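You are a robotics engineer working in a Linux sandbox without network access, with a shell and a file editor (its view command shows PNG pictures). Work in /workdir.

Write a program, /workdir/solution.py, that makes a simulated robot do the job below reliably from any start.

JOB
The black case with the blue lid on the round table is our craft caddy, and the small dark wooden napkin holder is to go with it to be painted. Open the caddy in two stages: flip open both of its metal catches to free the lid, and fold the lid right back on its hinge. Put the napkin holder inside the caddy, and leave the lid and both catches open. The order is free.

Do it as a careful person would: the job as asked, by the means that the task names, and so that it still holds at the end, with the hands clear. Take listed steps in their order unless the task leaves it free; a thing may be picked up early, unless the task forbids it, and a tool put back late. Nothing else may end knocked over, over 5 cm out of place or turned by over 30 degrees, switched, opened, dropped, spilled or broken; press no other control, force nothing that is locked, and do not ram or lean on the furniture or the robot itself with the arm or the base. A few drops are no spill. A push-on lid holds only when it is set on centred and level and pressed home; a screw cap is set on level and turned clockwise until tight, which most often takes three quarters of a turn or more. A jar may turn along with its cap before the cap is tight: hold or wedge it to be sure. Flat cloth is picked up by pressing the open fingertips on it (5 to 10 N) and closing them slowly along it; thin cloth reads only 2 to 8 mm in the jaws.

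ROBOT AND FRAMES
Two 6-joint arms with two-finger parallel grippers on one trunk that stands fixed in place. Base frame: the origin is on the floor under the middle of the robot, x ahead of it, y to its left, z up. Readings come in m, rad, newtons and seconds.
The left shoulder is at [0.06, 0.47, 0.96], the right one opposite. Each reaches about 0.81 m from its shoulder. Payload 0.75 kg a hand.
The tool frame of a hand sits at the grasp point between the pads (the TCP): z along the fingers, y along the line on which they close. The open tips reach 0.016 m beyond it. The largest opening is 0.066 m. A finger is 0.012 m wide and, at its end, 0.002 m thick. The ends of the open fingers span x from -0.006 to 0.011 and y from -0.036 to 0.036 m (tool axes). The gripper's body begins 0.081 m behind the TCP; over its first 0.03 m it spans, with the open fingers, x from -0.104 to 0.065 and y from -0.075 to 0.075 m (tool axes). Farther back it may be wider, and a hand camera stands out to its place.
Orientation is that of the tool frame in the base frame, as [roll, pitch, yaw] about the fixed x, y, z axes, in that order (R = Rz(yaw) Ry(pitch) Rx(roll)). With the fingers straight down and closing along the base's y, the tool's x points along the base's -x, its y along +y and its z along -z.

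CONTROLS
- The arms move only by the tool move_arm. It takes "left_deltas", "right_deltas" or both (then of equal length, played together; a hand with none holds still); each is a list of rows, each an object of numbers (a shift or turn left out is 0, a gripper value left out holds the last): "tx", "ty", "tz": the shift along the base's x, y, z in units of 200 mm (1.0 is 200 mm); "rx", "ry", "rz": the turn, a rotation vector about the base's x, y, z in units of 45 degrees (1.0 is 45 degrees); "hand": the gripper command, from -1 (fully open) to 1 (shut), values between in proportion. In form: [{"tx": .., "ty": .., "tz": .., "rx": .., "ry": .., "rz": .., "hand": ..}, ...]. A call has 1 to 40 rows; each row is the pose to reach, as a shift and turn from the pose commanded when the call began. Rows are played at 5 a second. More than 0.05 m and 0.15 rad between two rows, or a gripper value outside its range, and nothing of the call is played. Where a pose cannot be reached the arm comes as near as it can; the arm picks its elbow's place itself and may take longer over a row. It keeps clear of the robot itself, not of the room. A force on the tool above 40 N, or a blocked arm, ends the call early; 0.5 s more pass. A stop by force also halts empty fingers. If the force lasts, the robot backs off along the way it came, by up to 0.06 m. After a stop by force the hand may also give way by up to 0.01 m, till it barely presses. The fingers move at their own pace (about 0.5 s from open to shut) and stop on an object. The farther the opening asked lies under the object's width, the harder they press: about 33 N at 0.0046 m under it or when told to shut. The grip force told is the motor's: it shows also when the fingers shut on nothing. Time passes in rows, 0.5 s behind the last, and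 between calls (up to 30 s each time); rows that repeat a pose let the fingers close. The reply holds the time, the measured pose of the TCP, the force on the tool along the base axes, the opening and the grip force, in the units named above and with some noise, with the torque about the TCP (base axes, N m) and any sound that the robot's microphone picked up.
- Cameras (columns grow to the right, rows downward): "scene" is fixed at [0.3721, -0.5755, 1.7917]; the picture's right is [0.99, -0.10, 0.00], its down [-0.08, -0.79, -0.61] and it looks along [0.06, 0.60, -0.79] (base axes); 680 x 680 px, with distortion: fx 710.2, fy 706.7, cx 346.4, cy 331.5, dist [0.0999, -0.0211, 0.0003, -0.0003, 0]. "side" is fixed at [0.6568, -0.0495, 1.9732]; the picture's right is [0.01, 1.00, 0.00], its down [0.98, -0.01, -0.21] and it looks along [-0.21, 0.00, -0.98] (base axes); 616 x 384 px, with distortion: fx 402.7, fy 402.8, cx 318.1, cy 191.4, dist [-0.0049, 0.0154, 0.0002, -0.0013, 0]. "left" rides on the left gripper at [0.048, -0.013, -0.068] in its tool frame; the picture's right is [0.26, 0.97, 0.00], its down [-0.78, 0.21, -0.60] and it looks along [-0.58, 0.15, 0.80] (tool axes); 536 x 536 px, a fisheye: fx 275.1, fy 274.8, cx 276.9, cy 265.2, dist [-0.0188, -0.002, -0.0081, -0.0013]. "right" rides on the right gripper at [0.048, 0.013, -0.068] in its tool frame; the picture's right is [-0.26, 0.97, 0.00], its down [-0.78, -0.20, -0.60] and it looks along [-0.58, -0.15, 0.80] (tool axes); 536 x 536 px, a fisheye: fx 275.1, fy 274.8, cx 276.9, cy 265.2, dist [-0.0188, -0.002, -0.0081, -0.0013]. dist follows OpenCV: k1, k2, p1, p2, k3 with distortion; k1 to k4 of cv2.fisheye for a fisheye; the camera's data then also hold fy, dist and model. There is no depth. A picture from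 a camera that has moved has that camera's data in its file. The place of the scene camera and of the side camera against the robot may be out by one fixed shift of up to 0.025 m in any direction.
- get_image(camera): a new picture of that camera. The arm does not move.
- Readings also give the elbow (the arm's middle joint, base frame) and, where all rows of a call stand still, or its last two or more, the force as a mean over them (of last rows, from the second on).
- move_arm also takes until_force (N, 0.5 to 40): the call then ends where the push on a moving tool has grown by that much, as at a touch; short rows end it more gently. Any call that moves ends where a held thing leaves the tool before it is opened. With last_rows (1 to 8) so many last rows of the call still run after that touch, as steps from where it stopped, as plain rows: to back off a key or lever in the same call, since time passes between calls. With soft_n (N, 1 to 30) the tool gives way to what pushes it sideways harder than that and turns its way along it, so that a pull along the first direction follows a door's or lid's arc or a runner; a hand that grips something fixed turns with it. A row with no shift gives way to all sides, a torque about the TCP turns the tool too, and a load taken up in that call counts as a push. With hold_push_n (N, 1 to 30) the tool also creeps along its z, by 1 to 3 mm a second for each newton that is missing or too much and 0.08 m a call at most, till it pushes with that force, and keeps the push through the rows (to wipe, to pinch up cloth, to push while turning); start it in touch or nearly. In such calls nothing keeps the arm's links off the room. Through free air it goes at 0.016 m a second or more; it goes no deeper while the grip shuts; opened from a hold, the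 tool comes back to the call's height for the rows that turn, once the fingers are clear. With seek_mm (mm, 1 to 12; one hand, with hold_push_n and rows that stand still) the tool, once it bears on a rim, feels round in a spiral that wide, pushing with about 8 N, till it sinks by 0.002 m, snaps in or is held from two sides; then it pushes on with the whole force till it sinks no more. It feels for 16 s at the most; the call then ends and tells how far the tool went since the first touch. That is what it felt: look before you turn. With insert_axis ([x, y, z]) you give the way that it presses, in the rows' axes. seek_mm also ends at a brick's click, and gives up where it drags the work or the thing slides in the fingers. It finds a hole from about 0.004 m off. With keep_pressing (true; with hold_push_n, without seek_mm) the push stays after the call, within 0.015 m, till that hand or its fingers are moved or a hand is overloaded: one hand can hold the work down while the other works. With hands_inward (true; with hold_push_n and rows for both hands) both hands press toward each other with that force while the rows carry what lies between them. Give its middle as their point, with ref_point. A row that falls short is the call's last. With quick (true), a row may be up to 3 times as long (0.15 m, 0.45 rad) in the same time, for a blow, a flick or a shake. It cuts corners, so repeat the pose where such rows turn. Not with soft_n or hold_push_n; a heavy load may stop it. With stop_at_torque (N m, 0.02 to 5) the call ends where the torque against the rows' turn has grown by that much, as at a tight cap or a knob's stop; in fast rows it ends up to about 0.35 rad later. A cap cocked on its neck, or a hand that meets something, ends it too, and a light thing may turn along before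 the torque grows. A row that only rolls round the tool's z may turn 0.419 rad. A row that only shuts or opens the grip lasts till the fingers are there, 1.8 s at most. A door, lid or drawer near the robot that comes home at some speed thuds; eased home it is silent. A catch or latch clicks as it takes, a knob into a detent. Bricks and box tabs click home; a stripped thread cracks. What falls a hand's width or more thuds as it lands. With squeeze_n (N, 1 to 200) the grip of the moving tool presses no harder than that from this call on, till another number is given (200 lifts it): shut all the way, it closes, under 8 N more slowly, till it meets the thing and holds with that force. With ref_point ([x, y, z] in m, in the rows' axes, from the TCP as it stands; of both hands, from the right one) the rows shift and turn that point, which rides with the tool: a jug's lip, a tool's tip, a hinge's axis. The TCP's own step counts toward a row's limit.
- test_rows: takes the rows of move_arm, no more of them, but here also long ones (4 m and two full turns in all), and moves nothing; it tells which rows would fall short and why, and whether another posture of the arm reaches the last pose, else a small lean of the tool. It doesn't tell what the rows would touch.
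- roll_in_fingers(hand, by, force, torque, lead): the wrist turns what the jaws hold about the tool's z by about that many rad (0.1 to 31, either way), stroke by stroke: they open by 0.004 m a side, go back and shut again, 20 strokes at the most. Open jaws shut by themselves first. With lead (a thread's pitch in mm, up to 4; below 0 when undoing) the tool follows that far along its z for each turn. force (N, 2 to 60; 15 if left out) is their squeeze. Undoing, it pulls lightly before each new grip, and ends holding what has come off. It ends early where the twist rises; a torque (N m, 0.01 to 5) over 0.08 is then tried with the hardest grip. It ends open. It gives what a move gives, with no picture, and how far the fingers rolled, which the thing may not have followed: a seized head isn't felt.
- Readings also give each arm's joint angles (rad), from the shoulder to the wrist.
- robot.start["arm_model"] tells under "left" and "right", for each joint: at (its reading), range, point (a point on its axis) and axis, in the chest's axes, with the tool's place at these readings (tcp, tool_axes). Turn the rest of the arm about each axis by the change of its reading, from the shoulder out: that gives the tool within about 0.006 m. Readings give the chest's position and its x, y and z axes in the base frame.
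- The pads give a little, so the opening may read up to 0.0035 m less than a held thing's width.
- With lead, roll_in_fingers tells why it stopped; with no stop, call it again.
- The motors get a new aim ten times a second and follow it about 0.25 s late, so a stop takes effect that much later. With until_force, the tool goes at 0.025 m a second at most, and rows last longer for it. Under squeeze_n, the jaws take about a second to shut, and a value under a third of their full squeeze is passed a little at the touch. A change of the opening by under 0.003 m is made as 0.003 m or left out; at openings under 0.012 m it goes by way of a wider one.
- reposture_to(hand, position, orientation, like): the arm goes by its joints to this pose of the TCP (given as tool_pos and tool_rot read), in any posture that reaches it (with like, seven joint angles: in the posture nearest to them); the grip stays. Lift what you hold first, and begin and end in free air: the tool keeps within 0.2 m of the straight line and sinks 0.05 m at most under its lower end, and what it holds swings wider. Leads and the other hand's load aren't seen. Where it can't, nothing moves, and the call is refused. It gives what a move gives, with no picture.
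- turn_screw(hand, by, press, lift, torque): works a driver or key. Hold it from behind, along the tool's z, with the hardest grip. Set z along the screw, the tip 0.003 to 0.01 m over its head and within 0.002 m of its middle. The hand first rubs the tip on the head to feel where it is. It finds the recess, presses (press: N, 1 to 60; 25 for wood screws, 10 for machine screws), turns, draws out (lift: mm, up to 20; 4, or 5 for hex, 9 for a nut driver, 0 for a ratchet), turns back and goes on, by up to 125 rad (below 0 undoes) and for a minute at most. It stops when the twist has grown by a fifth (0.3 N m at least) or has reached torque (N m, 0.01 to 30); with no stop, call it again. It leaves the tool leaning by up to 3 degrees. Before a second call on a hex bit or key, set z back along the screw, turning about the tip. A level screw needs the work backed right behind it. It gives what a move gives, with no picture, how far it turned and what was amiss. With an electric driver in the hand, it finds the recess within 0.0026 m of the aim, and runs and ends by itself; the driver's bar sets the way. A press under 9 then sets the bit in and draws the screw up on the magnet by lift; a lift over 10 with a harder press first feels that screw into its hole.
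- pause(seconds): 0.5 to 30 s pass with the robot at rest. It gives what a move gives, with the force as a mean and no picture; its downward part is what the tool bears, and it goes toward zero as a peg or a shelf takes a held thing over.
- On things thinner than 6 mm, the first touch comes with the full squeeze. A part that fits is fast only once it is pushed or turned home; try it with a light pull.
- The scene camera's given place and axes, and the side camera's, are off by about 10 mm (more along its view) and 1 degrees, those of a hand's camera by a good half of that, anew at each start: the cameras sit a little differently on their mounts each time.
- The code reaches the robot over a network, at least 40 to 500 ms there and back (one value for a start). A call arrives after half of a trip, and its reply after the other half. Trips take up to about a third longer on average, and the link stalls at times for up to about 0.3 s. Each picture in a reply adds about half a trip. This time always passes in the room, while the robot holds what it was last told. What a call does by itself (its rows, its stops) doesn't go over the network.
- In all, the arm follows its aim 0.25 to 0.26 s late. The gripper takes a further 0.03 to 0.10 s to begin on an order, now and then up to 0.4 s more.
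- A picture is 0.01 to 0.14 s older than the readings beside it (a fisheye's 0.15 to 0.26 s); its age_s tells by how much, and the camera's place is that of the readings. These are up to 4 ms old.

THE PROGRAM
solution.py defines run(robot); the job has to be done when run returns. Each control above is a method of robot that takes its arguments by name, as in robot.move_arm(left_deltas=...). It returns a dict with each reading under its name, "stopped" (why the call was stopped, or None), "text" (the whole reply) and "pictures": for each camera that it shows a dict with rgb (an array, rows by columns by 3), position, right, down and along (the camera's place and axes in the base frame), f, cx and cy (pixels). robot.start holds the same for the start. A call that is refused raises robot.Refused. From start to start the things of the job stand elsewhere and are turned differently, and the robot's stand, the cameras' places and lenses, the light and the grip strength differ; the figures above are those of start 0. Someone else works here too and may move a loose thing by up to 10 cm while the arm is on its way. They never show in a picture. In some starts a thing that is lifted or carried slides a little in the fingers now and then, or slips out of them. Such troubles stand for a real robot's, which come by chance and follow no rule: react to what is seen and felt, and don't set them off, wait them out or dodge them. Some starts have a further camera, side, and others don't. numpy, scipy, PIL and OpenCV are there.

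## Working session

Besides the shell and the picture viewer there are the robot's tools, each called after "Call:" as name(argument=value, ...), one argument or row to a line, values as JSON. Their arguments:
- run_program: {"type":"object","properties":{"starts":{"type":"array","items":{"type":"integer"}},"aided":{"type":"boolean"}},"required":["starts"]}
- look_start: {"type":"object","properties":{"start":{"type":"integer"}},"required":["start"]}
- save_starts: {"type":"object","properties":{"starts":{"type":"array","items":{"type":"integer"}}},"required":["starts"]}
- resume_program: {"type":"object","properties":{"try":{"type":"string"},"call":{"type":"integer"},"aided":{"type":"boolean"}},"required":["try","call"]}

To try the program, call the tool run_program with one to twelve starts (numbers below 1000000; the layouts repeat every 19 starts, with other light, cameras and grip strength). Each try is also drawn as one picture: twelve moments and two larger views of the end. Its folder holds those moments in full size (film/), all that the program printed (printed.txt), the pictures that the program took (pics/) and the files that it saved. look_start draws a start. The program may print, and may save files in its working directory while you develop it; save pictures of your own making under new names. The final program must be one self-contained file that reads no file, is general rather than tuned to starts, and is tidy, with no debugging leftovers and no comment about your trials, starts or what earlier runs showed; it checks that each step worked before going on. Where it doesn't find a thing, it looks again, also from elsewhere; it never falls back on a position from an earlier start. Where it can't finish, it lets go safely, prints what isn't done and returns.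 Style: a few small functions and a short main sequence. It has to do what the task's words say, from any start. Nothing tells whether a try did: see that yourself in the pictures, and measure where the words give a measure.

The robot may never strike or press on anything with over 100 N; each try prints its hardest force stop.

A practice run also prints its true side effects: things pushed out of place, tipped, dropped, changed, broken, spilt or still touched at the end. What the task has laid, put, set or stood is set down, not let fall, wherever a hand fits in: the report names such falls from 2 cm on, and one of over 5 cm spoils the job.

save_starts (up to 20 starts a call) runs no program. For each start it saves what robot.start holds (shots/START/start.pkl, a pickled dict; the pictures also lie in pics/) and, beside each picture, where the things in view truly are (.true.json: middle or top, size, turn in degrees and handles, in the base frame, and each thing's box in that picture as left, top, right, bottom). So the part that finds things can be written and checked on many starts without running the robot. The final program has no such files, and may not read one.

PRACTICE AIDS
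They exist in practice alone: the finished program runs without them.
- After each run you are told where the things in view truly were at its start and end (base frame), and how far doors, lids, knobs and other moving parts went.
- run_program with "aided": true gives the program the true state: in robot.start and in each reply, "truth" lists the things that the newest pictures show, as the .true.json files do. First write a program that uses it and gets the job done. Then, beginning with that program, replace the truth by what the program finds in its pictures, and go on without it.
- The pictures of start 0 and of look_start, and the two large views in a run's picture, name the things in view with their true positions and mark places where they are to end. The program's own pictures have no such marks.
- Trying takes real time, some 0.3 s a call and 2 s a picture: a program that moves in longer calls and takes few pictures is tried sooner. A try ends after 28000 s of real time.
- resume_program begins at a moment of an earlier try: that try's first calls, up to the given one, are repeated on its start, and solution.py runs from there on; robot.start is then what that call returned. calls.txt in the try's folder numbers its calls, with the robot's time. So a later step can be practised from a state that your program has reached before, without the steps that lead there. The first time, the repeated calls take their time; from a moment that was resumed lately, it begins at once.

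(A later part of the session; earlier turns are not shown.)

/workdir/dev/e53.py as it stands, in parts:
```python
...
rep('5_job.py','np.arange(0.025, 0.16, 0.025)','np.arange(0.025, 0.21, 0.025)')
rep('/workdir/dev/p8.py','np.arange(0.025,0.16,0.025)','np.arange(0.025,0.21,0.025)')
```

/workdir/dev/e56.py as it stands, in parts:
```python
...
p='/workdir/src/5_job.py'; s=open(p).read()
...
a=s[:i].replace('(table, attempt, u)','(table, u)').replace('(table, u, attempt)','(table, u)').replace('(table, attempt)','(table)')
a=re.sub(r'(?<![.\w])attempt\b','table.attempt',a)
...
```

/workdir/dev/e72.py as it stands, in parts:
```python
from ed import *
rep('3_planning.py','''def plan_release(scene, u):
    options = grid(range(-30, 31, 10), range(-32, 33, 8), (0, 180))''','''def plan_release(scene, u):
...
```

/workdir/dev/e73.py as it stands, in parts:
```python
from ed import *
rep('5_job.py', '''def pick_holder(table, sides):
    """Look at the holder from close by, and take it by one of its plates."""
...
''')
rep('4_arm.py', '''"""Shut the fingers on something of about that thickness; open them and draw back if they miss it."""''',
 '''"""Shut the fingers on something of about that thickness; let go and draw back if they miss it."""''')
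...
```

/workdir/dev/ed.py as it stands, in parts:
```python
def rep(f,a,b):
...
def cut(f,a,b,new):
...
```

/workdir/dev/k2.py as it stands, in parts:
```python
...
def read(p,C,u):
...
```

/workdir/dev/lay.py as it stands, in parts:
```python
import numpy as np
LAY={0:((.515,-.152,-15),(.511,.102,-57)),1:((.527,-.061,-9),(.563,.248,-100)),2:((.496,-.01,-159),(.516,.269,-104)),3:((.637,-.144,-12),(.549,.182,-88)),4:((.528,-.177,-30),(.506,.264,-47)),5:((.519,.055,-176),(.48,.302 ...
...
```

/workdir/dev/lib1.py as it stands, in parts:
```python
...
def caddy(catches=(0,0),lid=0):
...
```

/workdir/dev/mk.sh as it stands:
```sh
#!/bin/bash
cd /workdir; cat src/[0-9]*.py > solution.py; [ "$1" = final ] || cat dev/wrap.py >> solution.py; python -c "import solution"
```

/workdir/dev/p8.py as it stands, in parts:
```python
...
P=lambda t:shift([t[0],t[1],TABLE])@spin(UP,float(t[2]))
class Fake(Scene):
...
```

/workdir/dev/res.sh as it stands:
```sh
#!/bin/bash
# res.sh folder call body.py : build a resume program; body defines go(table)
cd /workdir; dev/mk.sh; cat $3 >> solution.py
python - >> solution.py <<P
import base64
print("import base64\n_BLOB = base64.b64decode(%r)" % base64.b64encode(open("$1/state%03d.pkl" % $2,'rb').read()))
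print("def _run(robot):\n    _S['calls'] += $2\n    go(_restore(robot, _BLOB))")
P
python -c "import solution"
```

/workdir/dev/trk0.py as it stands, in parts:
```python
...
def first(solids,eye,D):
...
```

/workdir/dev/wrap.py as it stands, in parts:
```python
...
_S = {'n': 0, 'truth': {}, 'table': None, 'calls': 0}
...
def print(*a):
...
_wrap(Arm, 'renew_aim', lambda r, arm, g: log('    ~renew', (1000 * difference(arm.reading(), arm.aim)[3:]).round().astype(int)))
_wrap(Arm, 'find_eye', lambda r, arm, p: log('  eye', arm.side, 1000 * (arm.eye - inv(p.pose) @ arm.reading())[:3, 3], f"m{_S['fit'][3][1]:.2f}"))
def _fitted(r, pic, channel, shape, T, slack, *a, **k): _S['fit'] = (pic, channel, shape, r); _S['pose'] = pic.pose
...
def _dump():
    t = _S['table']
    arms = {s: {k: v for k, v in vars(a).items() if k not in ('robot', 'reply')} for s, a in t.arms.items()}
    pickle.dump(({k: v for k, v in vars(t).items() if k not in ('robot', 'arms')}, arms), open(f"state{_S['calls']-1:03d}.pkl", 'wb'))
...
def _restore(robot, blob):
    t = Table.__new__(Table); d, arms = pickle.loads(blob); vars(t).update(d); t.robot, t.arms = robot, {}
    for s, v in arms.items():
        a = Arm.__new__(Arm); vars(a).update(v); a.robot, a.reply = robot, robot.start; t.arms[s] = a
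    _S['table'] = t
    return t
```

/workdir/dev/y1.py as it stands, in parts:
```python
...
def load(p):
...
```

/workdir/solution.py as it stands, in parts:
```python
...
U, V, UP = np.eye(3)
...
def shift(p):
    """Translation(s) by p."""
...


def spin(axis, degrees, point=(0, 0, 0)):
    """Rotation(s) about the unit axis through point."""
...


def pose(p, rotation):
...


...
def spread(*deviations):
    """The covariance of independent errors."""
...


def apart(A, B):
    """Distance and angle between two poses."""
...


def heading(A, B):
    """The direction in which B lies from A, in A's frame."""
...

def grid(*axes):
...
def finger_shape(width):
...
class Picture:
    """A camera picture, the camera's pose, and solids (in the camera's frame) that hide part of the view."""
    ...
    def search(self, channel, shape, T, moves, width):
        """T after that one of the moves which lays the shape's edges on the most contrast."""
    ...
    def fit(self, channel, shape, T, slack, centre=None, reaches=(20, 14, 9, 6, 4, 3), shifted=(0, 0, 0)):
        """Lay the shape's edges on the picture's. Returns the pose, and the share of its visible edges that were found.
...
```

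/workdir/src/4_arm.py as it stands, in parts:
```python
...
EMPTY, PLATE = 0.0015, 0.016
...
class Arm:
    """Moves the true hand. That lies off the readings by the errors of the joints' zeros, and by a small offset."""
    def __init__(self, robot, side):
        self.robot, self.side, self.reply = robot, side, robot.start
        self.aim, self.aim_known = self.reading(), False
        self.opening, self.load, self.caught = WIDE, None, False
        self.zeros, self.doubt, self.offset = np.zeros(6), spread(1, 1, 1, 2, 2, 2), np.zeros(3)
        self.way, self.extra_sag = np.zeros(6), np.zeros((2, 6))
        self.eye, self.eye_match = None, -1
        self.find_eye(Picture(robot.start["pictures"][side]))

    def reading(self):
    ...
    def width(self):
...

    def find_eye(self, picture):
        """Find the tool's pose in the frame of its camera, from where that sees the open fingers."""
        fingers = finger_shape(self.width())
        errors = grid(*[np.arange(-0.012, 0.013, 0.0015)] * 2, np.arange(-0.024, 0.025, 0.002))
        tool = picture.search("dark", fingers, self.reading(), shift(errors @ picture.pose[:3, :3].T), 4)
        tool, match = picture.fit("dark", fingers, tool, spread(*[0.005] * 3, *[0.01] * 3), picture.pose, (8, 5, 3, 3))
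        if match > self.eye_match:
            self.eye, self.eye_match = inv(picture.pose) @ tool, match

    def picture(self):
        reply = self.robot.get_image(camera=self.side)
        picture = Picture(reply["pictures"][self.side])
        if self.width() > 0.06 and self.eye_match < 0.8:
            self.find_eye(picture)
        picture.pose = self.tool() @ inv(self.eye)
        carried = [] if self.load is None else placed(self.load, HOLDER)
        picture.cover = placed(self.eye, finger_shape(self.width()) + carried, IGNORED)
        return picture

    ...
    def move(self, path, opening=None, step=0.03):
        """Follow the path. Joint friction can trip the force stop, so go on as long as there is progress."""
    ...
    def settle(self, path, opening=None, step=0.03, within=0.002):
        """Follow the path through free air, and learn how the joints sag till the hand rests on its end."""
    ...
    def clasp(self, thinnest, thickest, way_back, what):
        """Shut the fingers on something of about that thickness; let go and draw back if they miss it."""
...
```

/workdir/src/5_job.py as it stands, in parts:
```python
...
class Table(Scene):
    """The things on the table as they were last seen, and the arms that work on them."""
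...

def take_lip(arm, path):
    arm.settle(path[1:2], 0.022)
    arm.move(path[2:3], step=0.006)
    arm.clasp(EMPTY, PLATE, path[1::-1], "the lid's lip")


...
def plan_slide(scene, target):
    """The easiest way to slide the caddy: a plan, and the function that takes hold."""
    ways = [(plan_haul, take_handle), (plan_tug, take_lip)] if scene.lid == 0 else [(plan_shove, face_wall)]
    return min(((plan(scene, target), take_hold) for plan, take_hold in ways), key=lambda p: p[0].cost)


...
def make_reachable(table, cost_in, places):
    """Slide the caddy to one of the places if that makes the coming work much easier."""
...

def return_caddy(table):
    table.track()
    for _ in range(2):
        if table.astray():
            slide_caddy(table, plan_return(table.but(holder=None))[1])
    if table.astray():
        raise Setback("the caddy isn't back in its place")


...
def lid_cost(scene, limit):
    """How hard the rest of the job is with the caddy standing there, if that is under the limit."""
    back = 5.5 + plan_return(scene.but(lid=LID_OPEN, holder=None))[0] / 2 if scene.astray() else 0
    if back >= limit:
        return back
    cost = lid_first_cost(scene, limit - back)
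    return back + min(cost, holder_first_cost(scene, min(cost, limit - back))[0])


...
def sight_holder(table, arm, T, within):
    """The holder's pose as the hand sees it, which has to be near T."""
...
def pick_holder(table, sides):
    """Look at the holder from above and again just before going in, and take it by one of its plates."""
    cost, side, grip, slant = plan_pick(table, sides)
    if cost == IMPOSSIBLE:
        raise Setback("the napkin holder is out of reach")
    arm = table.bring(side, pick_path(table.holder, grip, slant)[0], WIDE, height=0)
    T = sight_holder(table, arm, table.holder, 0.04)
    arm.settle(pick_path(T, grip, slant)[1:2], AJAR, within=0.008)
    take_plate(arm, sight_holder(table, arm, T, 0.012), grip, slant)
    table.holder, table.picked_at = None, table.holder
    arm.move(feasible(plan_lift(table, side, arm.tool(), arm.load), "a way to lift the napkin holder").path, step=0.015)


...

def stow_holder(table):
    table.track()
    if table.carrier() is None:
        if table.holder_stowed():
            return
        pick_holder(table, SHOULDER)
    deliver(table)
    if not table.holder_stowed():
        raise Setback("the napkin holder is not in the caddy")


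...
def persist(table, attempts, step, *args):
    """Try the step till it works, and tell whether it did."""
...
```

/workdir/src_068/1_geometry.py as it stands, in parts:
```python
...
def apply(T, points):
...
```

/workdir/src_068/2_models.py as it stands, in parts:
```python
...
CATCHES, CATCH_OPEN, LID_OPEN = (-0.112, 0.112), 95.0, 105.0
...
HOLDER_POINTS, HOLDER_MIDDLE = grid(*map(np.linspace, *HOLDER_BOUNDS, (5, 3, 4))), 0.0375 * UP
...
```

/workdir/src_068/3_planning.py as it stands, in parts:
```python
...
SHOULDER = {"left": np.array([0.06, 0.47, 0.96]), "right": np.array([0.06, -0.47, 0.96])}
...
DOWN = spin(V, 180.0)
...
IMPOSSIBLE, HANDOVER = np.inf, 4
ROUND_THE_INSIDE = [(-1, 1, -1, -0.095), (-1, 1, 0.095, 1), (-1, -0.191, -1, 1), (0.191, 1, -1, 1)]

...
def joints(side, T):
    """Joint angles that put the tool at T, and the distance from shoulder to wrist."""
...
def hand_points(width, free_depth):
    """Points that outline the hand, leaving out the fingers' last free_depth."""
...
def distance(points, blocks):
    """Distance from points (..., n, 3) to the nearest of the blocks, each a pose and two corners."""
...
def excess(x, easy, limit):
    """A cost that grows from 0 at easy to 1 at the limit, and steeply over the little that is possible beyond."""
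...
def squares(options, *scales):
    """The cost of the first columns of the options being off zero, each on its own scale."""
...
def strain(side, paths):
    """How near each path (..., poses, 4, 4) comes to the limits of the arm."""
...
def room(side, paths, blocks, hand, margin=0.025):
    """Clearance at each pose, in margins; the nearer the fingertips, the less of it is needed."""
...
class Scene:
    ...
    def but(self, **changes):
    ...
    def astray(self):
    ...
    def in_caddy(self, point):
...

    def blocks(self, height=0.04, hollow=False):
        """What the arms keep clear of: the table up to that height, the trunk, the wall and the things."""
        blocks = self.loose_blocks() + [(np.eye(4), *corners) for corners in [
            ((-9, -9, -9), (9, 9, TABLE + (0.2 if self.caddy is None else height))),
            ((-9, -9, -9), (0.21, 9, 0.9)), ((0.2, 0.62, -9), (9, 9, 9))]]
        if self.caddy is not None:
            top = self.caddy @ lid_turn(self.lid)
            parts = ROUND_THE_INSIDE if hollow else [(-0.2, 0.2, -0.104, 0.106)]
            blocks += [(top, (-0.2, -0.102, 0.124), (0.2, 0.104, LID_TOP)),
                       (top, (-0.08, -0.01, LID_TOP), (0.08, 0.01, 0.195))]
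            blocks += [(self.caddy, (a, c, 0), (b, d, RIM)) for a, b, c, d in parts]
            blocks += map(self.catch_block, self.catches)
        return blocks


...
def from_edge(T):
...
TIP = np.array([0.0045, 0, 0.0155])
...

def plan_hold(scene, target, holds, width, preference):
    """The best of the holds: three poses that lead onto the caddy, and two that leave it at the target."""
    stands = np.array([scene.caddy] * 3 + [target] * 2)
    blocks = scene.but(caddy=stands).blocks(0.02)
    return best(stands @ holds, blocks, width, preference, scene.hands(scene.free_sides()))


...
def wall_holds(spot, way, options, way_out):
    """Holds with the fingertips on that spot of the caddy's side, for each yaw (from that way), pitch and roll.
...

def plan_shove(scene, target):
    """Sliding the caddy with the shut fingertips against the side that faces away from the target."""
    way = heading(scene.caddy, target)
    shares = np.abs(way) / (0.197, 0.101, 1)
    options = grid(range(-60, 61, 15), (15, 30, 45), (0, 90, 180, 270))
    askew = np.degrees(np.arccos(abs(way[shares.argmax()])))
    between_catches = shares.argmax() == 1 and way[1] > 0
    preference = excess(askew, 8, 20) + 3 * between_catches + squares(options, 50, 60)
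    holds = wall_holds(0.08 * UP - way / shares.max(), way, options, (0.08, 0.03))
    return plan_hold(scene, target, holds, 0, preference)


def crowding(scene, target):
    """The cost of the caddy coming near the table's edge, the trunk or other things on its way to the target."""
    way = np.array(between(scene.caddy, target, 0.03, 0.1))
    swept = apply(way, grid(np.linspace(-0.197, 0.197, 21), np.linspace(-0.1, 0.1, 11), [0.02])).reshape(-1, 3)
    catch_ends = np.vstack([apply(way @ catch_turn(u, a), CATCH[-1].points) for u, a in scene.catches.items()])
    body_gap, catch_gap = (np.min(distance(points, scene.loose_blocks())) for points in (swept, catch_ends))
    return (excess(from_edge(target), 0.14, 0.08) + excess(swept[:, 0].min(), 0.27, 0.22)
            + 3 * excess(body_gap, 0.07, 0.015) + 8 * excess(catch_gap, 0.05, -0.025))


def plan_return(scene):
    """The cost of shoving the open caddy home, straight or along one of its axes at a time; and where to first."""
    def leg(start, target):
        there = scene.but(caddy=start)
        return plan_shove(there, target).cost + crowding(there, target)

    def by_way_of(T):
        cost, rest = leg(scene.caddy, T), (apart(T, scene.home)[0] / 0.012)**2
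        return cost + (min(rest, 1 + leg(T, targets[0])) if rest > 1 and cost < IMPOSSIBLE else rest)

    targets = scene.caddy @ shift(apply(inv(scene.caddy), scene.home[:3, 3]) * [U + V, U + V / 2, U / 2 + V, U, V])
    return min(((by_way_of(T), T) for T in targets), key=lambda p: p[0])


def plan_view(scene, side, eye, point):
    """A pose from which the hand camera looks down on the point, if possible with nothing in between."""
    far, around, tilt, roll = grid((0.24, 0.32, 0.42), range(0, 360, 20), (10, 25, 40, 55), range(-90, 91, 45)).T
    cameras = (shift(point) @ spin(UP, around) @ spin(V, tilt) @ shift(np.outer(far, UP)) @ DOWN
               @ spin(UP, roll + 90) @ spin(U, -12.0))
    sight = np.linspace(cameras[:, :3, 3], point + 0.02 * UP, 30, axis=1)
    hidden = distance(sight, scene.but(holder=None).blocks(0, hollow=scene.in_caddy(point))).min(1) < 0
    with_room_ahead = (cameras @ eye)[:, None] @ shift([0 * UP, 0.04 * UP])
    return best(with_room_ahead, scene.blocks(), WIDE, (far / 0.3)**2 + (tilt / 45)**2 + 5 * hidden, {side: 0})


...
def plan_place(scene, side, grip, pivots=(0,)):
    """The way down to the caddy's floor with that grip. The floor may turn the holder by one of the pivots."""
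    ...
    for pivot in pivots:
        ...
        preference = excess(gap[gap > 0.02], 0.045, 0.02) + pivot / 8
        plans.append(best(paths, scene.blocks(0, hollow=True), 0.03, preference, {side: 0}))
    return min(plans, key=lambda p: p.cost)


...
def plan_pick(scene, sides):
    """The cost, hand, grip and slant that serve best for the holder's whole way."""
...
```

View /workdir/view/a.png

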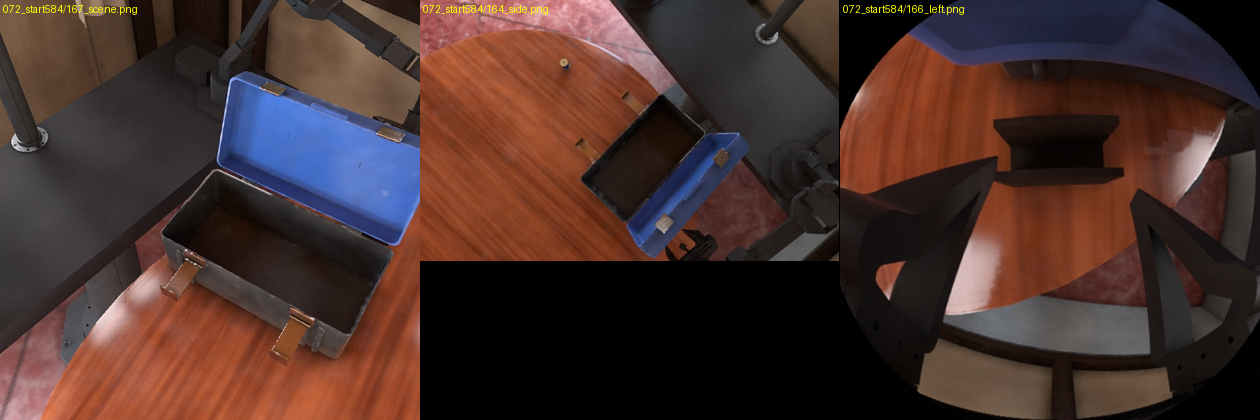

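```bash
cd /workdir/dev; cat > e74.py <<'EOF'
from ed import *
rep('4_arm.py', '''        self.eye, self.eye_match = None, -1
''', '''        self.eye, self.eye_match, self.glimpses = None, -1, []
''')
cut('4_arm.py', '    def find_eye(self, picture):', '    def picture(self):', '''    def find_eye(self, data):
        """Find the tool's pose in its camera's frame from the open fingers, which stay sharp in a blend of pictures."""
        self.glimpses.append(data["rgb"])
        blend, fingers = Picture({**data, "rgb": np.mean(self.glimpses, 0)}), finger_shape(self.width())
        for depth in np.arange(-0.024, 0.025, 0.004):
            errors = grid(*[np.arange(-0.012, 0.013, 0.0015)] * 2, [depth])
            tool = blend.search("dark", fingers, self.reading(), shift(errors @ blend.pose[:3, :3].T), 4)
            tool, match = blend.fit("dark", fingers, tool, spread(*[0.005] * 3, *[0.01] * 3), blend.pose, (8, 5, 3, 3))
            if match > self.eye_match:
                self.eye, self.eye_match = inv(blend.pose) @ tool, match

''')
rep('4_arm.py', 'self.find_eye(Picture(robot.start["pictures"][side]))', 'self.find_eye(robot.start["pictures"][side])')
rep('4_arm.py', '''        reply = self.robot.get_image(camera=self.side)
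        picture = Picture(reply["pictures"][self.side])
        if self.width() > 0.06 and self.eye_match < 0.8:
            self.find_eye(picture)
''', '''        data = self.robot.get_image(camera=self.side)["pictures"][self.side]
        if self.width() > 0.06 and len(self.glimpses) < 4:
            self.find_eye(data)
        picture = Picture(data)
''')
rep('/workdir/dev/wrap.py', "1000 * (arm.eye - inv(p.pose) @ arm.reading())[:3, 3], f\"m{_S['fit'][3][1]:.2f}\"", "1000 * (arm.eye - inv(Picture(p).pose) @ arm.reading())[:3, 3], f\"m{arm.eye_match:.2f}\"")
rep('/workdir/dev/wrap.py', "a = Arm.__new__(Arm); vars(a).update(v);", "a = Arm.__new__(Arm); a.glimpses = []; vars(a).update(v);")
rep('/workdir/dev/wrap.py', "if k not in ('robot', 'reply')}", "if k not in ('robot', 'reply', 'glimpses')}")

rep('3_planning.py', 'def plan_hold(scene, target, holds, width, preference):', 'def plan_hold(scene, target, holds, width, preference, hollow=False):')
rep('3_planning.py', 'scene.but(caddy=stands).blocks(0.02)', 'scene.but(caddy=stands).blocks(0.02, hollow)')
rep('3_planning.py', '''def plan_return(scene):
    """The cost of shoving the open caddy home, straight or along one of its axes at a time; and where to first."""
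    def leg(start, target):
        there = scene.but(caddy=start)
        return plan_shove(there, target).cost + crowding(there, target)
''', '''def plan_draw(scene, target):
    """Sliding the open caddy toward its front, with the shut fingertips against the inside of its front wall."""
    options = grid(range(-45, 46, 15), (0, 12, 24), (0, 90, 180, 270))
    lean, outward, roll = options.T
    tips = [(0, -0.06, 0.19), (0, -0.07, 0.1), (0, -0.095, 0.1), (0, -0.095, 0.1), (0, -0.06, 0.19)]
    holds = shift(tips) @ (spin(U, -outward) @ spin(V, lean) @ DOWN @ spin(UP, roll) @ shift(-TIP))[:, None]
    askew = np.degrees(np.arccos(-heading(scene.caddy, target) @ V))
    return plan_hold(scene, target, holds, 0, 4 + excess(askew, 8, 20) + squares(options, 50, 60), hollow=True)


def plan_return(scene):
    """The cost of sliding the open caddy home, straight or along one of its axes at a time; and where to first."""
    def leg(start, target):
        there = scene.but(caddy=start)
        return min(plan(there, target).cost for plan in (plan_shove, plan_draw)) + crowding(there, target)
''')
rep('5_job.py', '''    ways = [(plan_haul, take_handle), (plan_tug, take_lip)] if scene.lid == 0 else [(plan_shove, face_wall)]
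''', '''    if scene.lid == 0:
        ways = (plan_haul, take_handle), (plan_tug, take_lip)
    else:
        ways = (plan_shove, face_wall), (plan_draw, face_wall)
''')
rep('5_job.py', '''def stow_holder(table):
''', '''def pick_cost(scene, limit):
    """How hard it is to get the holder into the caddy that stands there, if that is under the limit."""
    return min(plan_pick(scene, SHOULDER)[0] / 3, limit)


def stow_holder(table):
''')
rep('5_job.py', '''            return
        pick_holder(table, SHOULDER)
''', '''            return
        places = [table.caddy @ shift(far * way) for far in (0.03, 0.06, 0.09) for way in (U, -U, V, -V)]
        make_reachable(table, pick_cost, places)
        pick_holder(table, SHOULDER)
''')
rep('5_job.py', 'sight_holder(table, arm, T, 0.012)', 'sight_holder(table, arm, T, 0.025)')
EOF
./py e74.py; ./mk.sh; cat p8.py | head -30; cat > y5.py <<'EOF'
import sys,pickle,time; sys.path.insert(0,'/workdir')
import solution as S
from solution import *
S.log=lambda *a:None
d,arms=pickle.load(open('/workdir/runs/072_start584/state110.pkl','rb'))
class Sc(Scene):
    def free_sides(s): return list(SHOULDER)
t=Sc(); vars(t).update(d); t.mishaps.clear()
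for far in (0.03,0.06,0.09):
  for n,way in (('U',U),('-U',-U),('V',V),('-V',-V)):
    T=t.caddy@shift(far*way); p=plan_slide(t,T)[0]; t0=time.time()
    builtins.print(far,n,f'home {(apart(T,t.home)/(0.03,10)).sum():.1f} crowd {crowding(t,T):.1f} slide {p.cost:.1f} {p.side}', (inv(t.caddy)@p.path[2])[:3,2].round(2), f'pick {pick_cost(t.but(caddy=T),99)*3:.1f} back {plan_return(t.but(caddy=T,holder=None))[0]:.1f} {time.time()-t0:.1f}s')
EOF
timeout 500 ./py y5.py
```

```text
# offline: plan costs on random layouts
from lay import *; G=load(); globals().update(G); import sys,time
from multiprocessing import Pool
P=lambda t:shift([t[0],t[1],TABLE])@spin(UP,float(t[2]))
class Fake(Scene):
    def free_sides(self): return list(SHOULDER)
def layout(s):
    if s<19: return LAY[s]
    r=np.random.default_rng(s)
    while True:
        c=(r.uniform(.49,.65),r.uniform(-.3,.09),r.uniform(-195,15)); h=(r.uniform(.42,.62),r.uniform(.1,.39),r.uniform(-180,180))
        if min(np.hypot(c[0]-.06,c[1]-y) for y in (-.47,.47))>.70: continue
        if distance(apply(P(h),HOLDER_POINTS),[(P(c),(-.2,-.13,0),(.2,.106,.2))]).min()>.07 and from_edge(P(h))>.06: return c,h
def one(s):
    c,h=layout(s); t=Fake(); t.caddy=t.home=P(c); t.holder=P(h); o=[f'{s:3} ({c[0]:.2f} {c[1]:.2f} {c[2]:.0f})']; W=[]
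    def slide(t,target):
        p,k=plan_slide(t,target); o.append(f'{k.__name__[5].upper()}{p.cost:.1f}{p.side[0]}{1000*apart(t.caddy,target)[0]:.0f}'); t.caddy=target; W.append(p.cost)
    G['slide_caddy']=slide
    for u in sorted(CATCHES,key=lambda u:-apply(t.caddy,u*U)[0]):
        make_reachable(t,partial(catch_cost,u),places_round(t.caddy,np.linspace(0.025,0.25,10)))
        ps=plan_release(t,u),plan_fold(t,u); W+=[p.cost for p in ps]
        o.append('/'.join(f'{p.cost:.1f}{p.side[0]}' for p in ps)); t.catches[u]=CATCH_OPEN
    make_reachable(t,lid_cost,places_round(t.home,[0.026],[0,-14,14])+places_round(t.home,(0.06,0.1)))
    l=lid_first_cost(t,np.inf); e=holder_first_cost(t,l)[0]; p,f=plan_lid(t,SHOULDER); o.append(f'away{1000*apart(t.caddy,t.home)[0]:.0f} late{l:.1f} early{e:.1f} {f.__name__[9:13]}{p.cost:.1f}{p.side[0]} d{joints(p.side,p.path)[1].max():.3f}')
    t.lid=LID_OPEN if l<=e else 0.0; c,sd,g,sl=plan_pick(t,SHOULDER); b=plan_return(t.but(lid=LID_OPEN,holder=None))[0] if t.astray() else 0; o.append(f'pick{c:.1f}/{sl} back{b:.1f}'); W+=[min(p.cost,e),c/4,b]
    r=f'{max(W):4.1f} '+' '.join(o); print(r,flush=True); return r
if __name__=='__main__': Pool(2).map(one,[int(a) for a in sys.argv[1:]] or range(100,170),1)
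0.03 U home 1.2 crowd 0.0 slide 0.6 left [ 0.7  0.  -0.7] pick 11.6 back inf 0.2s
0.03 -U home 1.6 crowd 0.4 slide inf left [-0.5  0.8 -0.3] pick 26.2 back 1.1 0.8s
0.03 V home 1.8 crowd 0.3 slide 3.3 right [ 0.   1.  -0.3] pick 297.0 back 14.0 0.2s
0.03 -V home 0.9 crowd 0.0 slide inf left [-0.8 -0.5 -0.3] pick 21.9 back 2.3 0.7s
0.06 U home 2.1 crowd 0.0 slide 0.6 left [ 0.7  0.  -0.7] pick 11.2 back inf 0.1s
0.06 -U home 2.6 crowd inf slide inf left [-0.5  0.8 -0.3] pick 24.7 back 1.4 0.9s
0.06 V home 2.8 crowd 2.3 slide 3.8 right [ 0.   1.  -0.3] pick 297.0 back 38.6 0.2s
0.06 -V home 1.8 crowd 0.0 slide inf left [-0.8 -0.5 -0.3] pick 14.6 back 3.4 1.1s
0.09 U home 3.1 crowd 0.0 slide 0.6 left [ 0.7  0.  -0.7] pick 11.0 back inf 0.1s
0.09 -U home 3.6 crowd inf slide inf left [-0.5  0.8 -0.3] pick 23.2 back inf 1.0s
0.09 V home 3.8 crowd inf slide 4.7 right [ 0.   1.  -0.3] pick 297.0 back 75.7 0.2s
0.09 -V home 2.8 crowd 0.0 slide inf left [-0.8 -0.5 -0.3] pick 13.1 back 3.2 1.3s
```

```bash
cd /workdir/dev; cat > y6.py <<'EOF'
exec(open('y5.py').read().split('for far')[0])
options = grid(range(-45, 46, 15), (0, 12, 24, 36), (0, 90))
lean, outward, roll = options.T
tips = [(0, -0.06, 0.19), (0, -0.07, 0.105), (0, -0.092, 0.105)]
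holds = t.caddy@shift(tips) @ (spin(U, -outward) @ spin(V, lean) @ DOWN @ spin(UP, roll) @ shift(-TIP))[:, None]
for o,h in zip(options,holds):
    if o[0] in(-30,): builtins.print(o,(inv(t.caddy)@h[0])[:3,2].round(2),*[(s,strain(s,h[None]),room(s,h[None],t.blocks(0.02,True),hand_points(0,0.025)).round(2).tolist()) for s in SHOULDER])
EOF
./py y6.py
```

```text
[-30.   0.   0.] [ 0.5 -0.  -0.9] ('left', array([inf]), [[-1.24, -1.02, -1.09]]) ('right', array([inf]), [[3.63, 0.9, -0.3]])
[-30.   0.  90.] [ 0.5 -0.  -0.9] ('left', array([inf]), [[-1.18, -0.96, -0.99]]) ('right', array([inf]), [[3.63, 1.11, -0.47]])
[-30.  12.   0.] [ 0.5 -0.2 -0.8] ('left', array([1.3]), [[-0.39, -1.04, -0.91]]) ('right', array([inf]), [[3.37, 1.51, 0.13]])
[-30.  12.  90.] [ 0.5 -0.2 -0.8] ('left', array([1.4]), [[-0.43, -0.92, -0.84]]) ('right', array([inf]), [[3.39, 1.61, 0.02]])
[-30.  24.   0.] [ 0.5 -0.3 -0.8] ('left', array([0.]), [[0.23, -1.21, -1.47]]) ('right', array([inf]), [[3.01, 1.63, 0.39]])
[-30.  24.  90.] [ 0.5 -0.3 -0.8] ('left', array([0.1]), [[0.25, -1.28, -1.34]]) ('right', array([inf]), [[3.04, 1.66, 0.35]])
[-30.  36.   0.] [ 0.5 -0.5 -0.7] ('left', array([0.3]), [[0.12, -1.63, -1.32]]) ('right', array([inf]), [[2.56, 1.19, 0.77]])
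[-30.  36.  90.] [ 0.5 -0.5 -0.7] ('left', array([0.2]), [[0.15, -1.49, -1.36]]) ('right', array([inf]), [[2.6, 1.23, 0.57]])
```

```bash
cd /workdir/dev; cat > e75.py <<'EOF'
from ed import *
cut('3_planning.py','def plan_shove(scene, target):','def plan_return(scene):','''def wall_spot(way):
    """Where that way from the caddy's middle meets a wall, the axis across that wall, and the angle to that axis."""
    shares = np.abs(way) / (0.197, 0.101, 1)
    return way / shares.max(), shares.argmax(), np.degrees(np.arccos(abs(way[shares.argmax()])))


def plan_shove(scene, target):
    """Sliding the caddy with the shut fingertips against the side that faces away from the target."""
    way = heading(scene.caddy, target)
    spot, axis, askew = wall_spot(-way)
    options = grid(range(-60, 61, 15), (15, 30, 45), (0, 90, 180, 270))
    between_catches = axis == 1 and way[1] > 0
    preference = excess(askew, 8, 20) + 3 * between_catches + squares(options, 50, 60)
    return plan_hold(scene, target, wall_holds(spot + 0.08 * UP, way, options, (0.08, 0.03)), 0, preference)


def plan_draw(scene, target):
    """Sliding the open caddy by the side that faces the target, pinched at its rim."""
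    spot, axis, askew = wall_spot(heading(scene.caddy, target))
    options = grid((-8, 0, 8), range(30, 151, 15), (0, 180))
    holds = wall_holds(0.98 * spot + 0.105 * UP, (V, U)[axis], options, (0.06, 0.02))
    preference = 4 + excess(askew, 8, 20) + squares(options - (0, 90, 0), 10, 60)
    return plan_hold(scene, target, holds, 0.03, preference, hollow=True)


''')
rep('5_job.py','''def take_lip(arm, path):
    arm.settle(path[1:2], 0.022)
    arm.move(path[2:3], step=0.006)
    arm.clasp(EMPTY, PLATE, path[1::-1], "the lid's lip")
''','''def take_edge(opening, arm, path):
    arm.settle(path[1:2], opening)
    arm.move(path[2:3], step=0.006)
    arm.clasp(EMPTY, PLATE, path[1::-1], "the caddy's edge")
''')
rep('5_job.py','(plan_tug, take_lip)','(plan_tug, partial(take_edge, 0.022))')
rep('5_job.py','(plan_draw, face_wall)','(plan_draw, partial(take_edge, 0.03))')
cut('5_job.py','def pick_cost(scene, limit):','def stow_holder','''def pick_cost(scene, limit):
    """How hard the rest of the job is with the open caddy standing there, if that is under the limit."""
    back = return_cost(scene)
    return back + plan_pick(scene, SHOULDER)[0] / 4 if back < limit else back


''')
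rep('5_job.py','''        places = [table.caddy @ shift(far * way) for far in (0.03, 0.06, 0.09) for way in (U, -U, V, -V)]
        make_reachable(table, pick_cost, places)
''','''        if plan_pick(table, SHOULDER)[0] > 30:
            places = [table.caddy @ shift(far * way) for far in (0.025, 0.05, 0.08) for way in (U, -U, V, -V)]
            make_reachable(table, pick_cost, places)
''')
rep('5_job.py','''    back = 5.5 + plan_return(scene.but(lid=LID_OPEN, holder=None))[0] / 2 if scene.astray() else 0
''','''    back = return_cost(scene)
''')
rep('5_job.py','''def return_caddy(table):''','''def return_cost(scene):
    return 5.5 + plan_return(scene.but(lid=LID_OPEN, holder=None))[0] / 2 if scene.astray() else 0


def return_caddy(table):''')
rep('/workdir/dev/p8.py',"k.__name__[5].upper()","getattr(k,'__name__','take_edge')[5].upper()")
EOF
./py e75.py; ./mk.sh; grep -n "^def " ../src/3_planning.py | sed -n '/plan_hold/,/plan_view/p'; sed -i 's/(0.03,0.06,0.09)/(0.025,0.05,0.08)/' y5.py; timeout 500 ./py y5.py
```

```text
346:def plan_hold(scene, target, holds, width, preference, hollow=False):
353:def plan_haul(scene, target):
360:def wall_holds(spot, way, options, way_out):
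371:def plan_tug(scene, target):
379:def wall_spot(way):
385:def plan_shove(scene, target):
395:def plan_draw(scene, target):
404:def plan_return(scene):
418:def plan_view(scene, side, eye, point):Traceback (most recent call last):
  File "/workdir/dev/y5.py", line 12, in <module>
    builtins.print(far,n,f'home {(apart(T,t.home)/(0.03,10)).sum():.1f} crowd {crowding(t,T):.1f} slide {p.cost:.1f} {p.side}', (inv(t.caddy)@p.path[2])[:3,2].round(2), f'pick {pick_cost(t.but(caddy=T),99)*3:.1f} back {plan_return(t.but(caddy=T,holder=None))[0]:.1f} {time.time()-t0:.1f}s')
                                                                               ^^^^^^^^
NameError: name 'crowding' is not defined
```

```bash
cd /workdir/dev; cat > e76.py <<'EOF'
from ed import *
s=open('/workdir/src_068/3_planning.py').read()
c=s[s.index('def crowding'):s.index('def plan_return')]
rep('3_planning.py','def plan_return(scene):',c+'def plan_return(scene):')
EOF
./py e76.py; ./mk.sh; diff <(grep -h "^def \|^[A-Z_, ]* = " ../src_068/*.py) <(grep -h "^def \|^[A-Z_, ]* = " ../src/*.py); sed -i 's/99)\*3/99)/' y5.py; timeout 500 ./py y5.py
```

```text
97c97
< def plan_hold(scene, target, holds, width, preference):
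---
> def plan_hold(scene, target, holds, width, preference, hollow=False):
100a101
> def wall_spot(way):
101a103
> def plan_draw(scene, target):
129c131
< def take_lip(arm, path):
---
> def take_edge(opening, arm, path):
134a137
> def return_cost(scene):
150a154
> def sight_holder(table, arm, T, within):
151a156
>     T = sight_holder(table, arm, table.holder, 0.04)
156a162
> def pick_cost(scene, limit):
0.025 U home 1.0 crowd 0.0 slide 0.6 left [ 0.7  0.  -0.7] pick 2.9 back 6.7 0.3s
0.025 -U home 1.5 crowd 0.3 slide 6.0 left [ 0.  0. -1.] pick 12.8 back 1.2 0.9s
0.025 V home 1.6 crowd 0.2 slide 3.3 right [ 0.   1.  -0.3] pick inf back 11.1 0.3s
0.025 -V home 0.7 crowd 0.0 slide inf left [-0.8 -0.5 -0.3] pick 5.8 back 1.4 0.8s
0.05 U home 1.8 crowd 0.0 slide 0.6 left [ 0.7  0.  -0.7] pick 11.1 back 5.5 0.3s
0.05 -U home 2.3 crowd 4.5 slide 7.2 left [ 0.  0. -1.] pick 12.4 back 1.1 1.1s
0.05 V home 2.4 crowd 1.4 slide 3.6 right [ 0.   1.  -0.3] pick inf back 29.0 0.3s
0.05 -V home 1.5 crowd 0.0 slide inf left [-0.8 -0.5 -0.3] pick 10.1 back 3.5 1.3s
0.08 U home 2.7 crowd 0.0 slide 0.6 left [ 0.7  0.  -0.7] pick 11.1 back 5.7 0.3s
0.08 -U home 3.2 crowd inf slide 23.1 right [ 0.   0.3 -1. ] pick 14.0 back 5.2 1.2s
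0.08 V home 3.4 crowd inf slide 4.3 right [ 0.   1.  -0.3] pick inf back 61.9 0.3s
0.08 -V home 2.5 crowd 0.0 slide inf left [-0.8 -0.5 -0.3] pick 10.4 back 3.2 1.3s
```

```bash
cd /workdir/dev; cat > y7.py <<'EOF'
exec(open('p8.py').read().split('def one')[0])
def one(k):
    r=np.random.default_rng(k); c,h=LAY[k%19]
    while True:
        a,d=r.uniform(0,6.3),r.uniform(.05,.1); g=(h[0]+d*np.cos(a),h[1]+d*np.sin(a),h[2]+r.uniform(-5,5))
        if distance(apply(P(g),HOLDER_POINTS),[(P(c),(-.2,-.13,0),(.2,.106,.2))]).min()>.03 and from_edge(P(g))>.05: break
    t=Fake(); t.caddy=t.home=P(c); t.holder=P(g); t.lid=LID_OPEN; t.catches=dict.fromkeys(CATCHES,CATCH_OPEN)
    c0=plan_pick(t,SHOULDER)[0]
    if c0<=30: return
    o=[]
    def slide(t,T):
        p,k=plan_slide(t,T); o.append(f"{getattr(k,'__name__','draw')} {p.cost:.1f}{p.side[0]} {(inv(t.caddy)@T)[:2,3].round(3).tolist()} pick {plan_pick(t.but(caddy=T),SHOULDER)[0]:.1f} back {return_cost(t.but(caddy=T)):.1f}")
    G['slide_caddy']=slide
    make_reachable(t,pick_cost,[t.caddy @ shift(far * way) for far in (0.025, 0.05, 0.08) for way in (U, -U, V, -V)])
    print(k,k%19,f'{c0:.0f}',(1000*(inv(t.caddy)@t.holder)[:2,3]).round(),np.round(g,2).tolist(),o,flush=True)
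Pool(2).map(one,range(190),1)
EOF
timeout 560 ./py y7.py
```

```text
14 14 38 [ 27. 197.] [0.49, 0.29, -172.36] []
17 17 41 [  38. -196.] [0.52, 0.21, 178.58] []
52 14 inf [ 45. 181.] [0.51, 0.27, -167.8] []
74 17 39 [  11. -193.] [0.55, 0.21, 179.76] []
128 14 inf [ 63. 169.] [0.53, 0.26, -168.66] []
166 14 inf [ 91. 171.] [0.56, 0.27, -165.95] []
```

```bash
cd /workdir/dev; cat > y6.py <<'EOF'
exec(open('y5.py').read().split('for far')[0])
T=t.caddy@shift(-0.05*V)
spot, axis, askew = wall_spot(heading(t.caddy, T))
options = grid((0,8,16), range(30, 76, 15), (0, 180))
holds = np.array([t.caddy]*3+[T]*2)@wall_holds(0.98 * spot + 0.105 * UP, (V, U)[axis], options, (0.06, 0.02))
for o,h in zip(options,holds):
    if o[2]==180: builtins.print(o,(inv(t.caddy)@h[0])[:3,2].round(2),*[(s[0],strain(s,h[None]),joints(s,h)[1].round(2).tolist()[:3],room(s,h[None],t.but(caddy=np.array([t.caddy]*3+[T]*2)).blocks(0.02,True),hand_points(0.03,0.025)).round(1).tolist()) for s in SHOULDER])
EOF
./py y6.py
```

```text
[  0.  30. 180.] [ 0.9 -0.  -0.5] ('l', array([inf]), [0.57, 0.56, 0.56], [[1.4, -1.4, -3.4, -3.4, 0.3]]) ('r', array([0.]), [0.5, 0.5, 0.51], [[1.4, -1.4, -3.4, -3.4, 0.3]])
[  0.  45. 180.] [ 0.7  0.  -0.7] ('l', array([inf]), [0.6, 0.58, 0.58], [[1.1, -0.5, -2.0, -2.0, 0.2]]) ('r', array([0.3]), [0.55, 0.54, 0.54], [[3.9, -0.5, -2.0, -2.0, 2.5]])
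[  0.  60. 180.] [ 0.5 -0.  -0.9] ('l', array([inf]), [0.63, 0.61, 0.6], [[-0.1, -0.6, -0.9, -1.0, -0.8]]) ('r', array([inf]), [0.6, 0.58, 0.58], [[5.4, 1.7, -0.6, -0.6, 4.3]])
[  0.  75. 180.] [ 0.3 -0.  -1. ] ('l', array([inf]), [0.67, 0.64, 0.63], [[-1.4, -1.5, -1.5, -1.7, -1.5]]) ('r', array([inf]), [0.66, 0.63, 0.62], [[4.5, 2.9, 0.5, 0.5, 4.1]])
[  8.  30. 180.] [ 0.9  0.1 -0.5] ('l', array([inf]), [0.6, 0.59, 0.59], [[1.4, -2.5, -3.4, -3.4, 0.3]]) ('r', array([0.]), [0.48, 0.48, 0.49], [[1.4, -2.5, -3.4, -3.4, 0.3]])
[  8.  45. 180.] [ 0.7  0.1 -0.7] ('l', array([inf]), [0.62, 0.6, 0.6], [[1.2, -0.5, -2.0, -2.0, 0.3]]) ('r', array([0.]), [0.53, 0.52, 0.53], [[3.9, -0.5, -2.0, -2.0, 2.5]])
[  8.  60. 180.] [ 0.5  0.1 -0.9] ('l', array([inf]), [0.65, 0.62, 0.62], [[-0.0, -0.5, -0.8, -0.9, -0.7]]) ('r', array([3.]), [0.59, 0.57, 0.57], [[6.0, 1.7, -0.6, -0.6, 4.4]])
[  8.  75. 180.] [ 0.3  0.  -1. ] ('l', array([inf]), [0.68, 0.65, 0.64], [[-1.3, -1.5, -1.5, -1.6, -1.4]]) ('r', array([inf]), [0.65, 0.62, 0.62], [[4.5, 3.0, 0.5, 0.5, 4.1]])
[ 16.  30. 180.] [ 0.8  0.2 -0.5] ('l', array([inf]), [0.63, 0.61, 0.61], [[1.4, -2.7, -3.4, -3.4, 0.3]]) ('r', array([0.3]), [0.46, 0.46, 0.48], [[1.4, -2.7, -3.4, -3.4, 0.3]])
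[ 16.  45. 180.] [ 0.7  0.2 -0.7] ('l', array([inf]), [0.65, 0.62, 0.62], [[1.2, -0.5, -2.0, -2.0, 0.4]]) ('r', array([0.2]), [0.52, 0.51, 0.52], [[3.9, -0.5, -2.0, -2.0, 2.4]])
[ 16.  60. 180.] [ 0.5  0.1 -0.9] ('l', array([inf]), [0.67, 0.64, 0.63], [[0.0, -0.5, -0.8, -0.9, -0.6]]) ('r', array([2.5]), [0.58, 0.56, 0.56], [[6.0, 1.6, -0.6, -0.6, 4.3]])
[ 16.  75. 180.] [ 0.2  0.1 -1. ] ('l', array([inf]), [0.69, 0.65, 0.65], [[-1.3, -1.4, -1.5, -1.6, -1.4]]) ('r', array([inf]), [0.65, 0.62, 0.61], [[4.6, 3.0, 0.5, 0.5, 4.1]])
```

```bash
cd /workdir/dev; cat > e77.py <<'EOF'
from ed import *
rep('3_planning.py','ROUND_THE_INSIDE = [','''FOOTPRINT = [(-0.2, 0.2, -0.104, 0.106)]
WALLS = [(-0.2, 0.2, -0.104, -0.095), (-0.2, -0.191, -0.104, 0.106), (0.191, 0.2, -0.104, 0.106)]
ROUND_THE_INSIDE = [''')
rep('3_planning.py','def blocks(self, height=0.04, hollow=False):','def blocks(self, height=0.04, parts=FOOTPRINT):')
rep('3_planning.py','''            parts = ROUND_THE_INSIDE if hollow else [(-0.2, 0.2, -0.104, 0.106)]
''','')
rep('3_planning.py','''    hidden = distance(sight, scene.but(holder=None).blocks(0, hollow=scene.in_caddy(point))).min(1) < 0
''','''    screens = scene.but(holder=None).blocks(0, ROUND_THE_INSIDE if scene.in_caddy(point) else FOOTPRINT)
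    hidden = distance(sight, screens).min(1) < 0
''')
rep('3_planning.py','scene.blocks(0, hollow=True)','scene.blocks(0, ROUND_THE_INSIDE)')
rep('3_planning.py','preference, hollow=False):','preference, parts=FOOTPRINT):')
rep('3_planning.py','blocks(0.02, hollow)','blocks(0.02, parts)')
rep('3_planning.py','preference, hollow=True)','preference, WALLS)')
rep('3_planning.py','grid((-8, 0, 8), range(30, 151, 15), (0, 180))','grid((-8, 0, 8), range(50, 131, 5), (0, 180))')
EOF
./py e77.py; ./mk.sh; timeout 250 ./py y5.py | grep -- "-V\|-U"; sed -i 's/range(190)/[14,17,52,74,128,166]/; s/(0.025, 0.05, 0.08)/(0.025, 0.06, 0.1, 0.14)/' y7.py; timeout 300 ./py y7.py
```

```text
0.025 -U home 1.5 crowd 0.3 slide 4.4 right [ 0.   0.6 -0.8] pick 12.8 back 1.2 0.9s
0.025 -V home 0.7 crowd 0.0 slide 8.5 right [ 0.6 -0.  -0.8] pick 5.8 back 1.4 0.8s
0.05 -U home 2.3 crowd 4.5 slide 4.4 right [ 0.   0.6 -0.8] pick 12.4 back 1.1 1.0s
0.05 -V home 1.5 crowd 0.0 slide 8.5 right [ 0.6 -0.  -0.8] pick 10.1 back 3.5 1.2s
0.08 -U home 3.2 crowd inf slide 4.5 right [ 0.   0.6 -0.8] pick 14.0 back 5.2 1.1s
0.08 -V home 2.5 crowd 0.0 slide 8.5 right [ 0.6 -0.  -0.8] pick 10.4 back 3.2 1.4s
17 17 41 [  38. -196.] [0.52, 0.21, 178.58] []
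14 14 38 [ 27. 197.] [0.49, 0.29, -172.36] []
52 14 inf [ 45. 181.] [0.51, 0.27, -167.8] ['draw 8.4r [0.0, -0.025] pick 17.9 back 0.0']
74 17 39 [  11. -193.] [0.55, 0.21, 179.76] []
128 14 inf [ 63. 169.] [0.53, 0.26, -168.66] ['draw 8.4r [0.0, -0.025] pick 48.0 back 0.0']
166 14 inf [ 91. 171.] [0.56, 0.27, -165.95] ['draw 8.4r [0.0, -0.1] pick 14.2 back 7.0']
```

```bash
cd /workdir; sed -i 's/for far in (0.025, 0.05, 0.08)/for far in (0.025, 0.06, 0.1)/' src/5_job.py; cat > dev/x6.py <<'EOF'
def go(table):
    for way in FORCED:
        print("slid", persist(table, 2, slide_caddy, table.caddy @ shift(way)))
    print("stowed", persist(table, 7, stow_holder))
    print("back", persist(table, 5, return_caddy))
    persist(table, 4, Table.withdraw)
FORCED = []
EOF
dev/res.sh /workdir/runs/072_start584 105 dev/x6.py
```

```text
(no output)
```

Call:
resume_program(
  try="072_start584",
  call=105,
  aided=true,
)

```text
start 584: the program ran to its end; ended at 386 s after 46 calls; force stops 0; side effects: none; picture: runs/073_start584/film.png
truly, at the start (base frame, m): left catch of the tool box middle [0.395, -0.038, 0.987], turned to -0.0 degrees (shut 0.0, open 95.0); right catch of the tool box middle [0.617, -0.01, 0.987], turned to -0.0 degrees (shut 0.0, open 95.0); tool box lid middle [0.492, 0.086, 0.997], turned to -0.0 degrees (shut 0.0, open 105.0); napkin holder middle [0.573, 0.325, 0.867], turned -168.0 degrees; tool box middle [0.492, 0.087, 0.891], turned 7.0 degrees; blue reel of thread middle [0.5, -0.369, 0.85], turned 90.0 degrees
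truly, at the end (base frame, m): left catch of the tool box middle [0.431, -0.078, 0.93], turned to 95.0 degrees (shut 0.0, open 95.0); right catch of the tool box middle [0.65, -0.032, 0.93], turned to 95.0 degrees (shut 0.0, open 95.0); tool box lid middle [0.471, 0.277, 1.047], turned to 105.0 degrees (shut 0.0, open 105.0); napkin holder middle [0.471, 0.055, 0.871], turned -168.0 degrees; tool box middle [0.507, 0.106, 0.891], turned 12.0 degrees
truly, parts that move: left catch of the tool box turns from 0 (shut) to 95 (open) degrees: -0 at the start, -0 to 95 on the way, 95 at the end; right catch of the tool box turns from 0 (shut) to 95 (open) degrees: -0 at the start, -0 to 95 on the way, 95 at the end; tool box lid turns from 0 (shut) to 105 (open) degrees: -0 at the start, -0 to 105 on the way, 105 at the end
stowed True
back True
```

```bash
cd /workdir; sed -i 's/FORCED = \[\]/FORCED = [-0.1 * V, 0.06 * U]/' dev/x6.py; dev/res.sh /workdir/runs/072_start584 105 dev/x6.py
```

```text
(no output)
```

Call:
resume_program(
  try="072_start584",
  call=105,
  aided=true,
)

```text
start 584: the program ran to its end; ended at 456 s after 80 calls; force stops 0; side effects: none; picture: runs/074_start584/film.png
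truly, at the start (base frame, m): left catch of the tool box middle [0.395, -0.038, 0.987], turned to -0.0 degrees (shut 0.0, open 95.0); right catch of the tool box middle [0.617, -0.01, 0.987], turned to -0.0 degrees (shut 0.0, open 95.0); tool box lid middle [0.492, 0.086, 0.997], turned to -0.0 degrees (shut 0.0, open 105.0); napkin holder middle [0.573, 0.325, 0.867], turned -168.0 degrees; tool box middle [0.492, 0.087, 0.891], turned 7.0 degrees; blue reel of thread middle [0.5, -0.369, 0.85], turned 90.0 degrees
truly, at the end (base frame, m): left catch of the tool box middle [0.461, -0.098, 0.93], turned to 95.0 degrees (shut 0.0, open 95.0); right catch of the tool box middle [0.677, -0.039, 0.93], turned to 95.0 degrees (shut 0.0, open 95.0); tool box lid middle [0.48, 0.259, 1.047], turned to 105.0 degrees (shut 0.0, open 105.0); napkin holder middle [0.535, 0.085, 0.871], turned 30.0 degrees; tool box middle [0.526, 0.09, 0.891], turned 15.0 degrees
truly, parts that move: left catch of the tool box turns from 0 (shut) to 95 (open) degrees: -0 at the start, -0 to 95 on the way, 95 at the end; right catch of the tool box turns from 0 (shut) to 95 (open) degrees: -0 at the start, -0 to 95 on the way, 95 at the end; tool box lid turns from 0 (shut) to 105 (open) degrees: -0 at the start, -0 to 105 on the way, 105 at the end
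slid True
slid True
stowed True
back True
```

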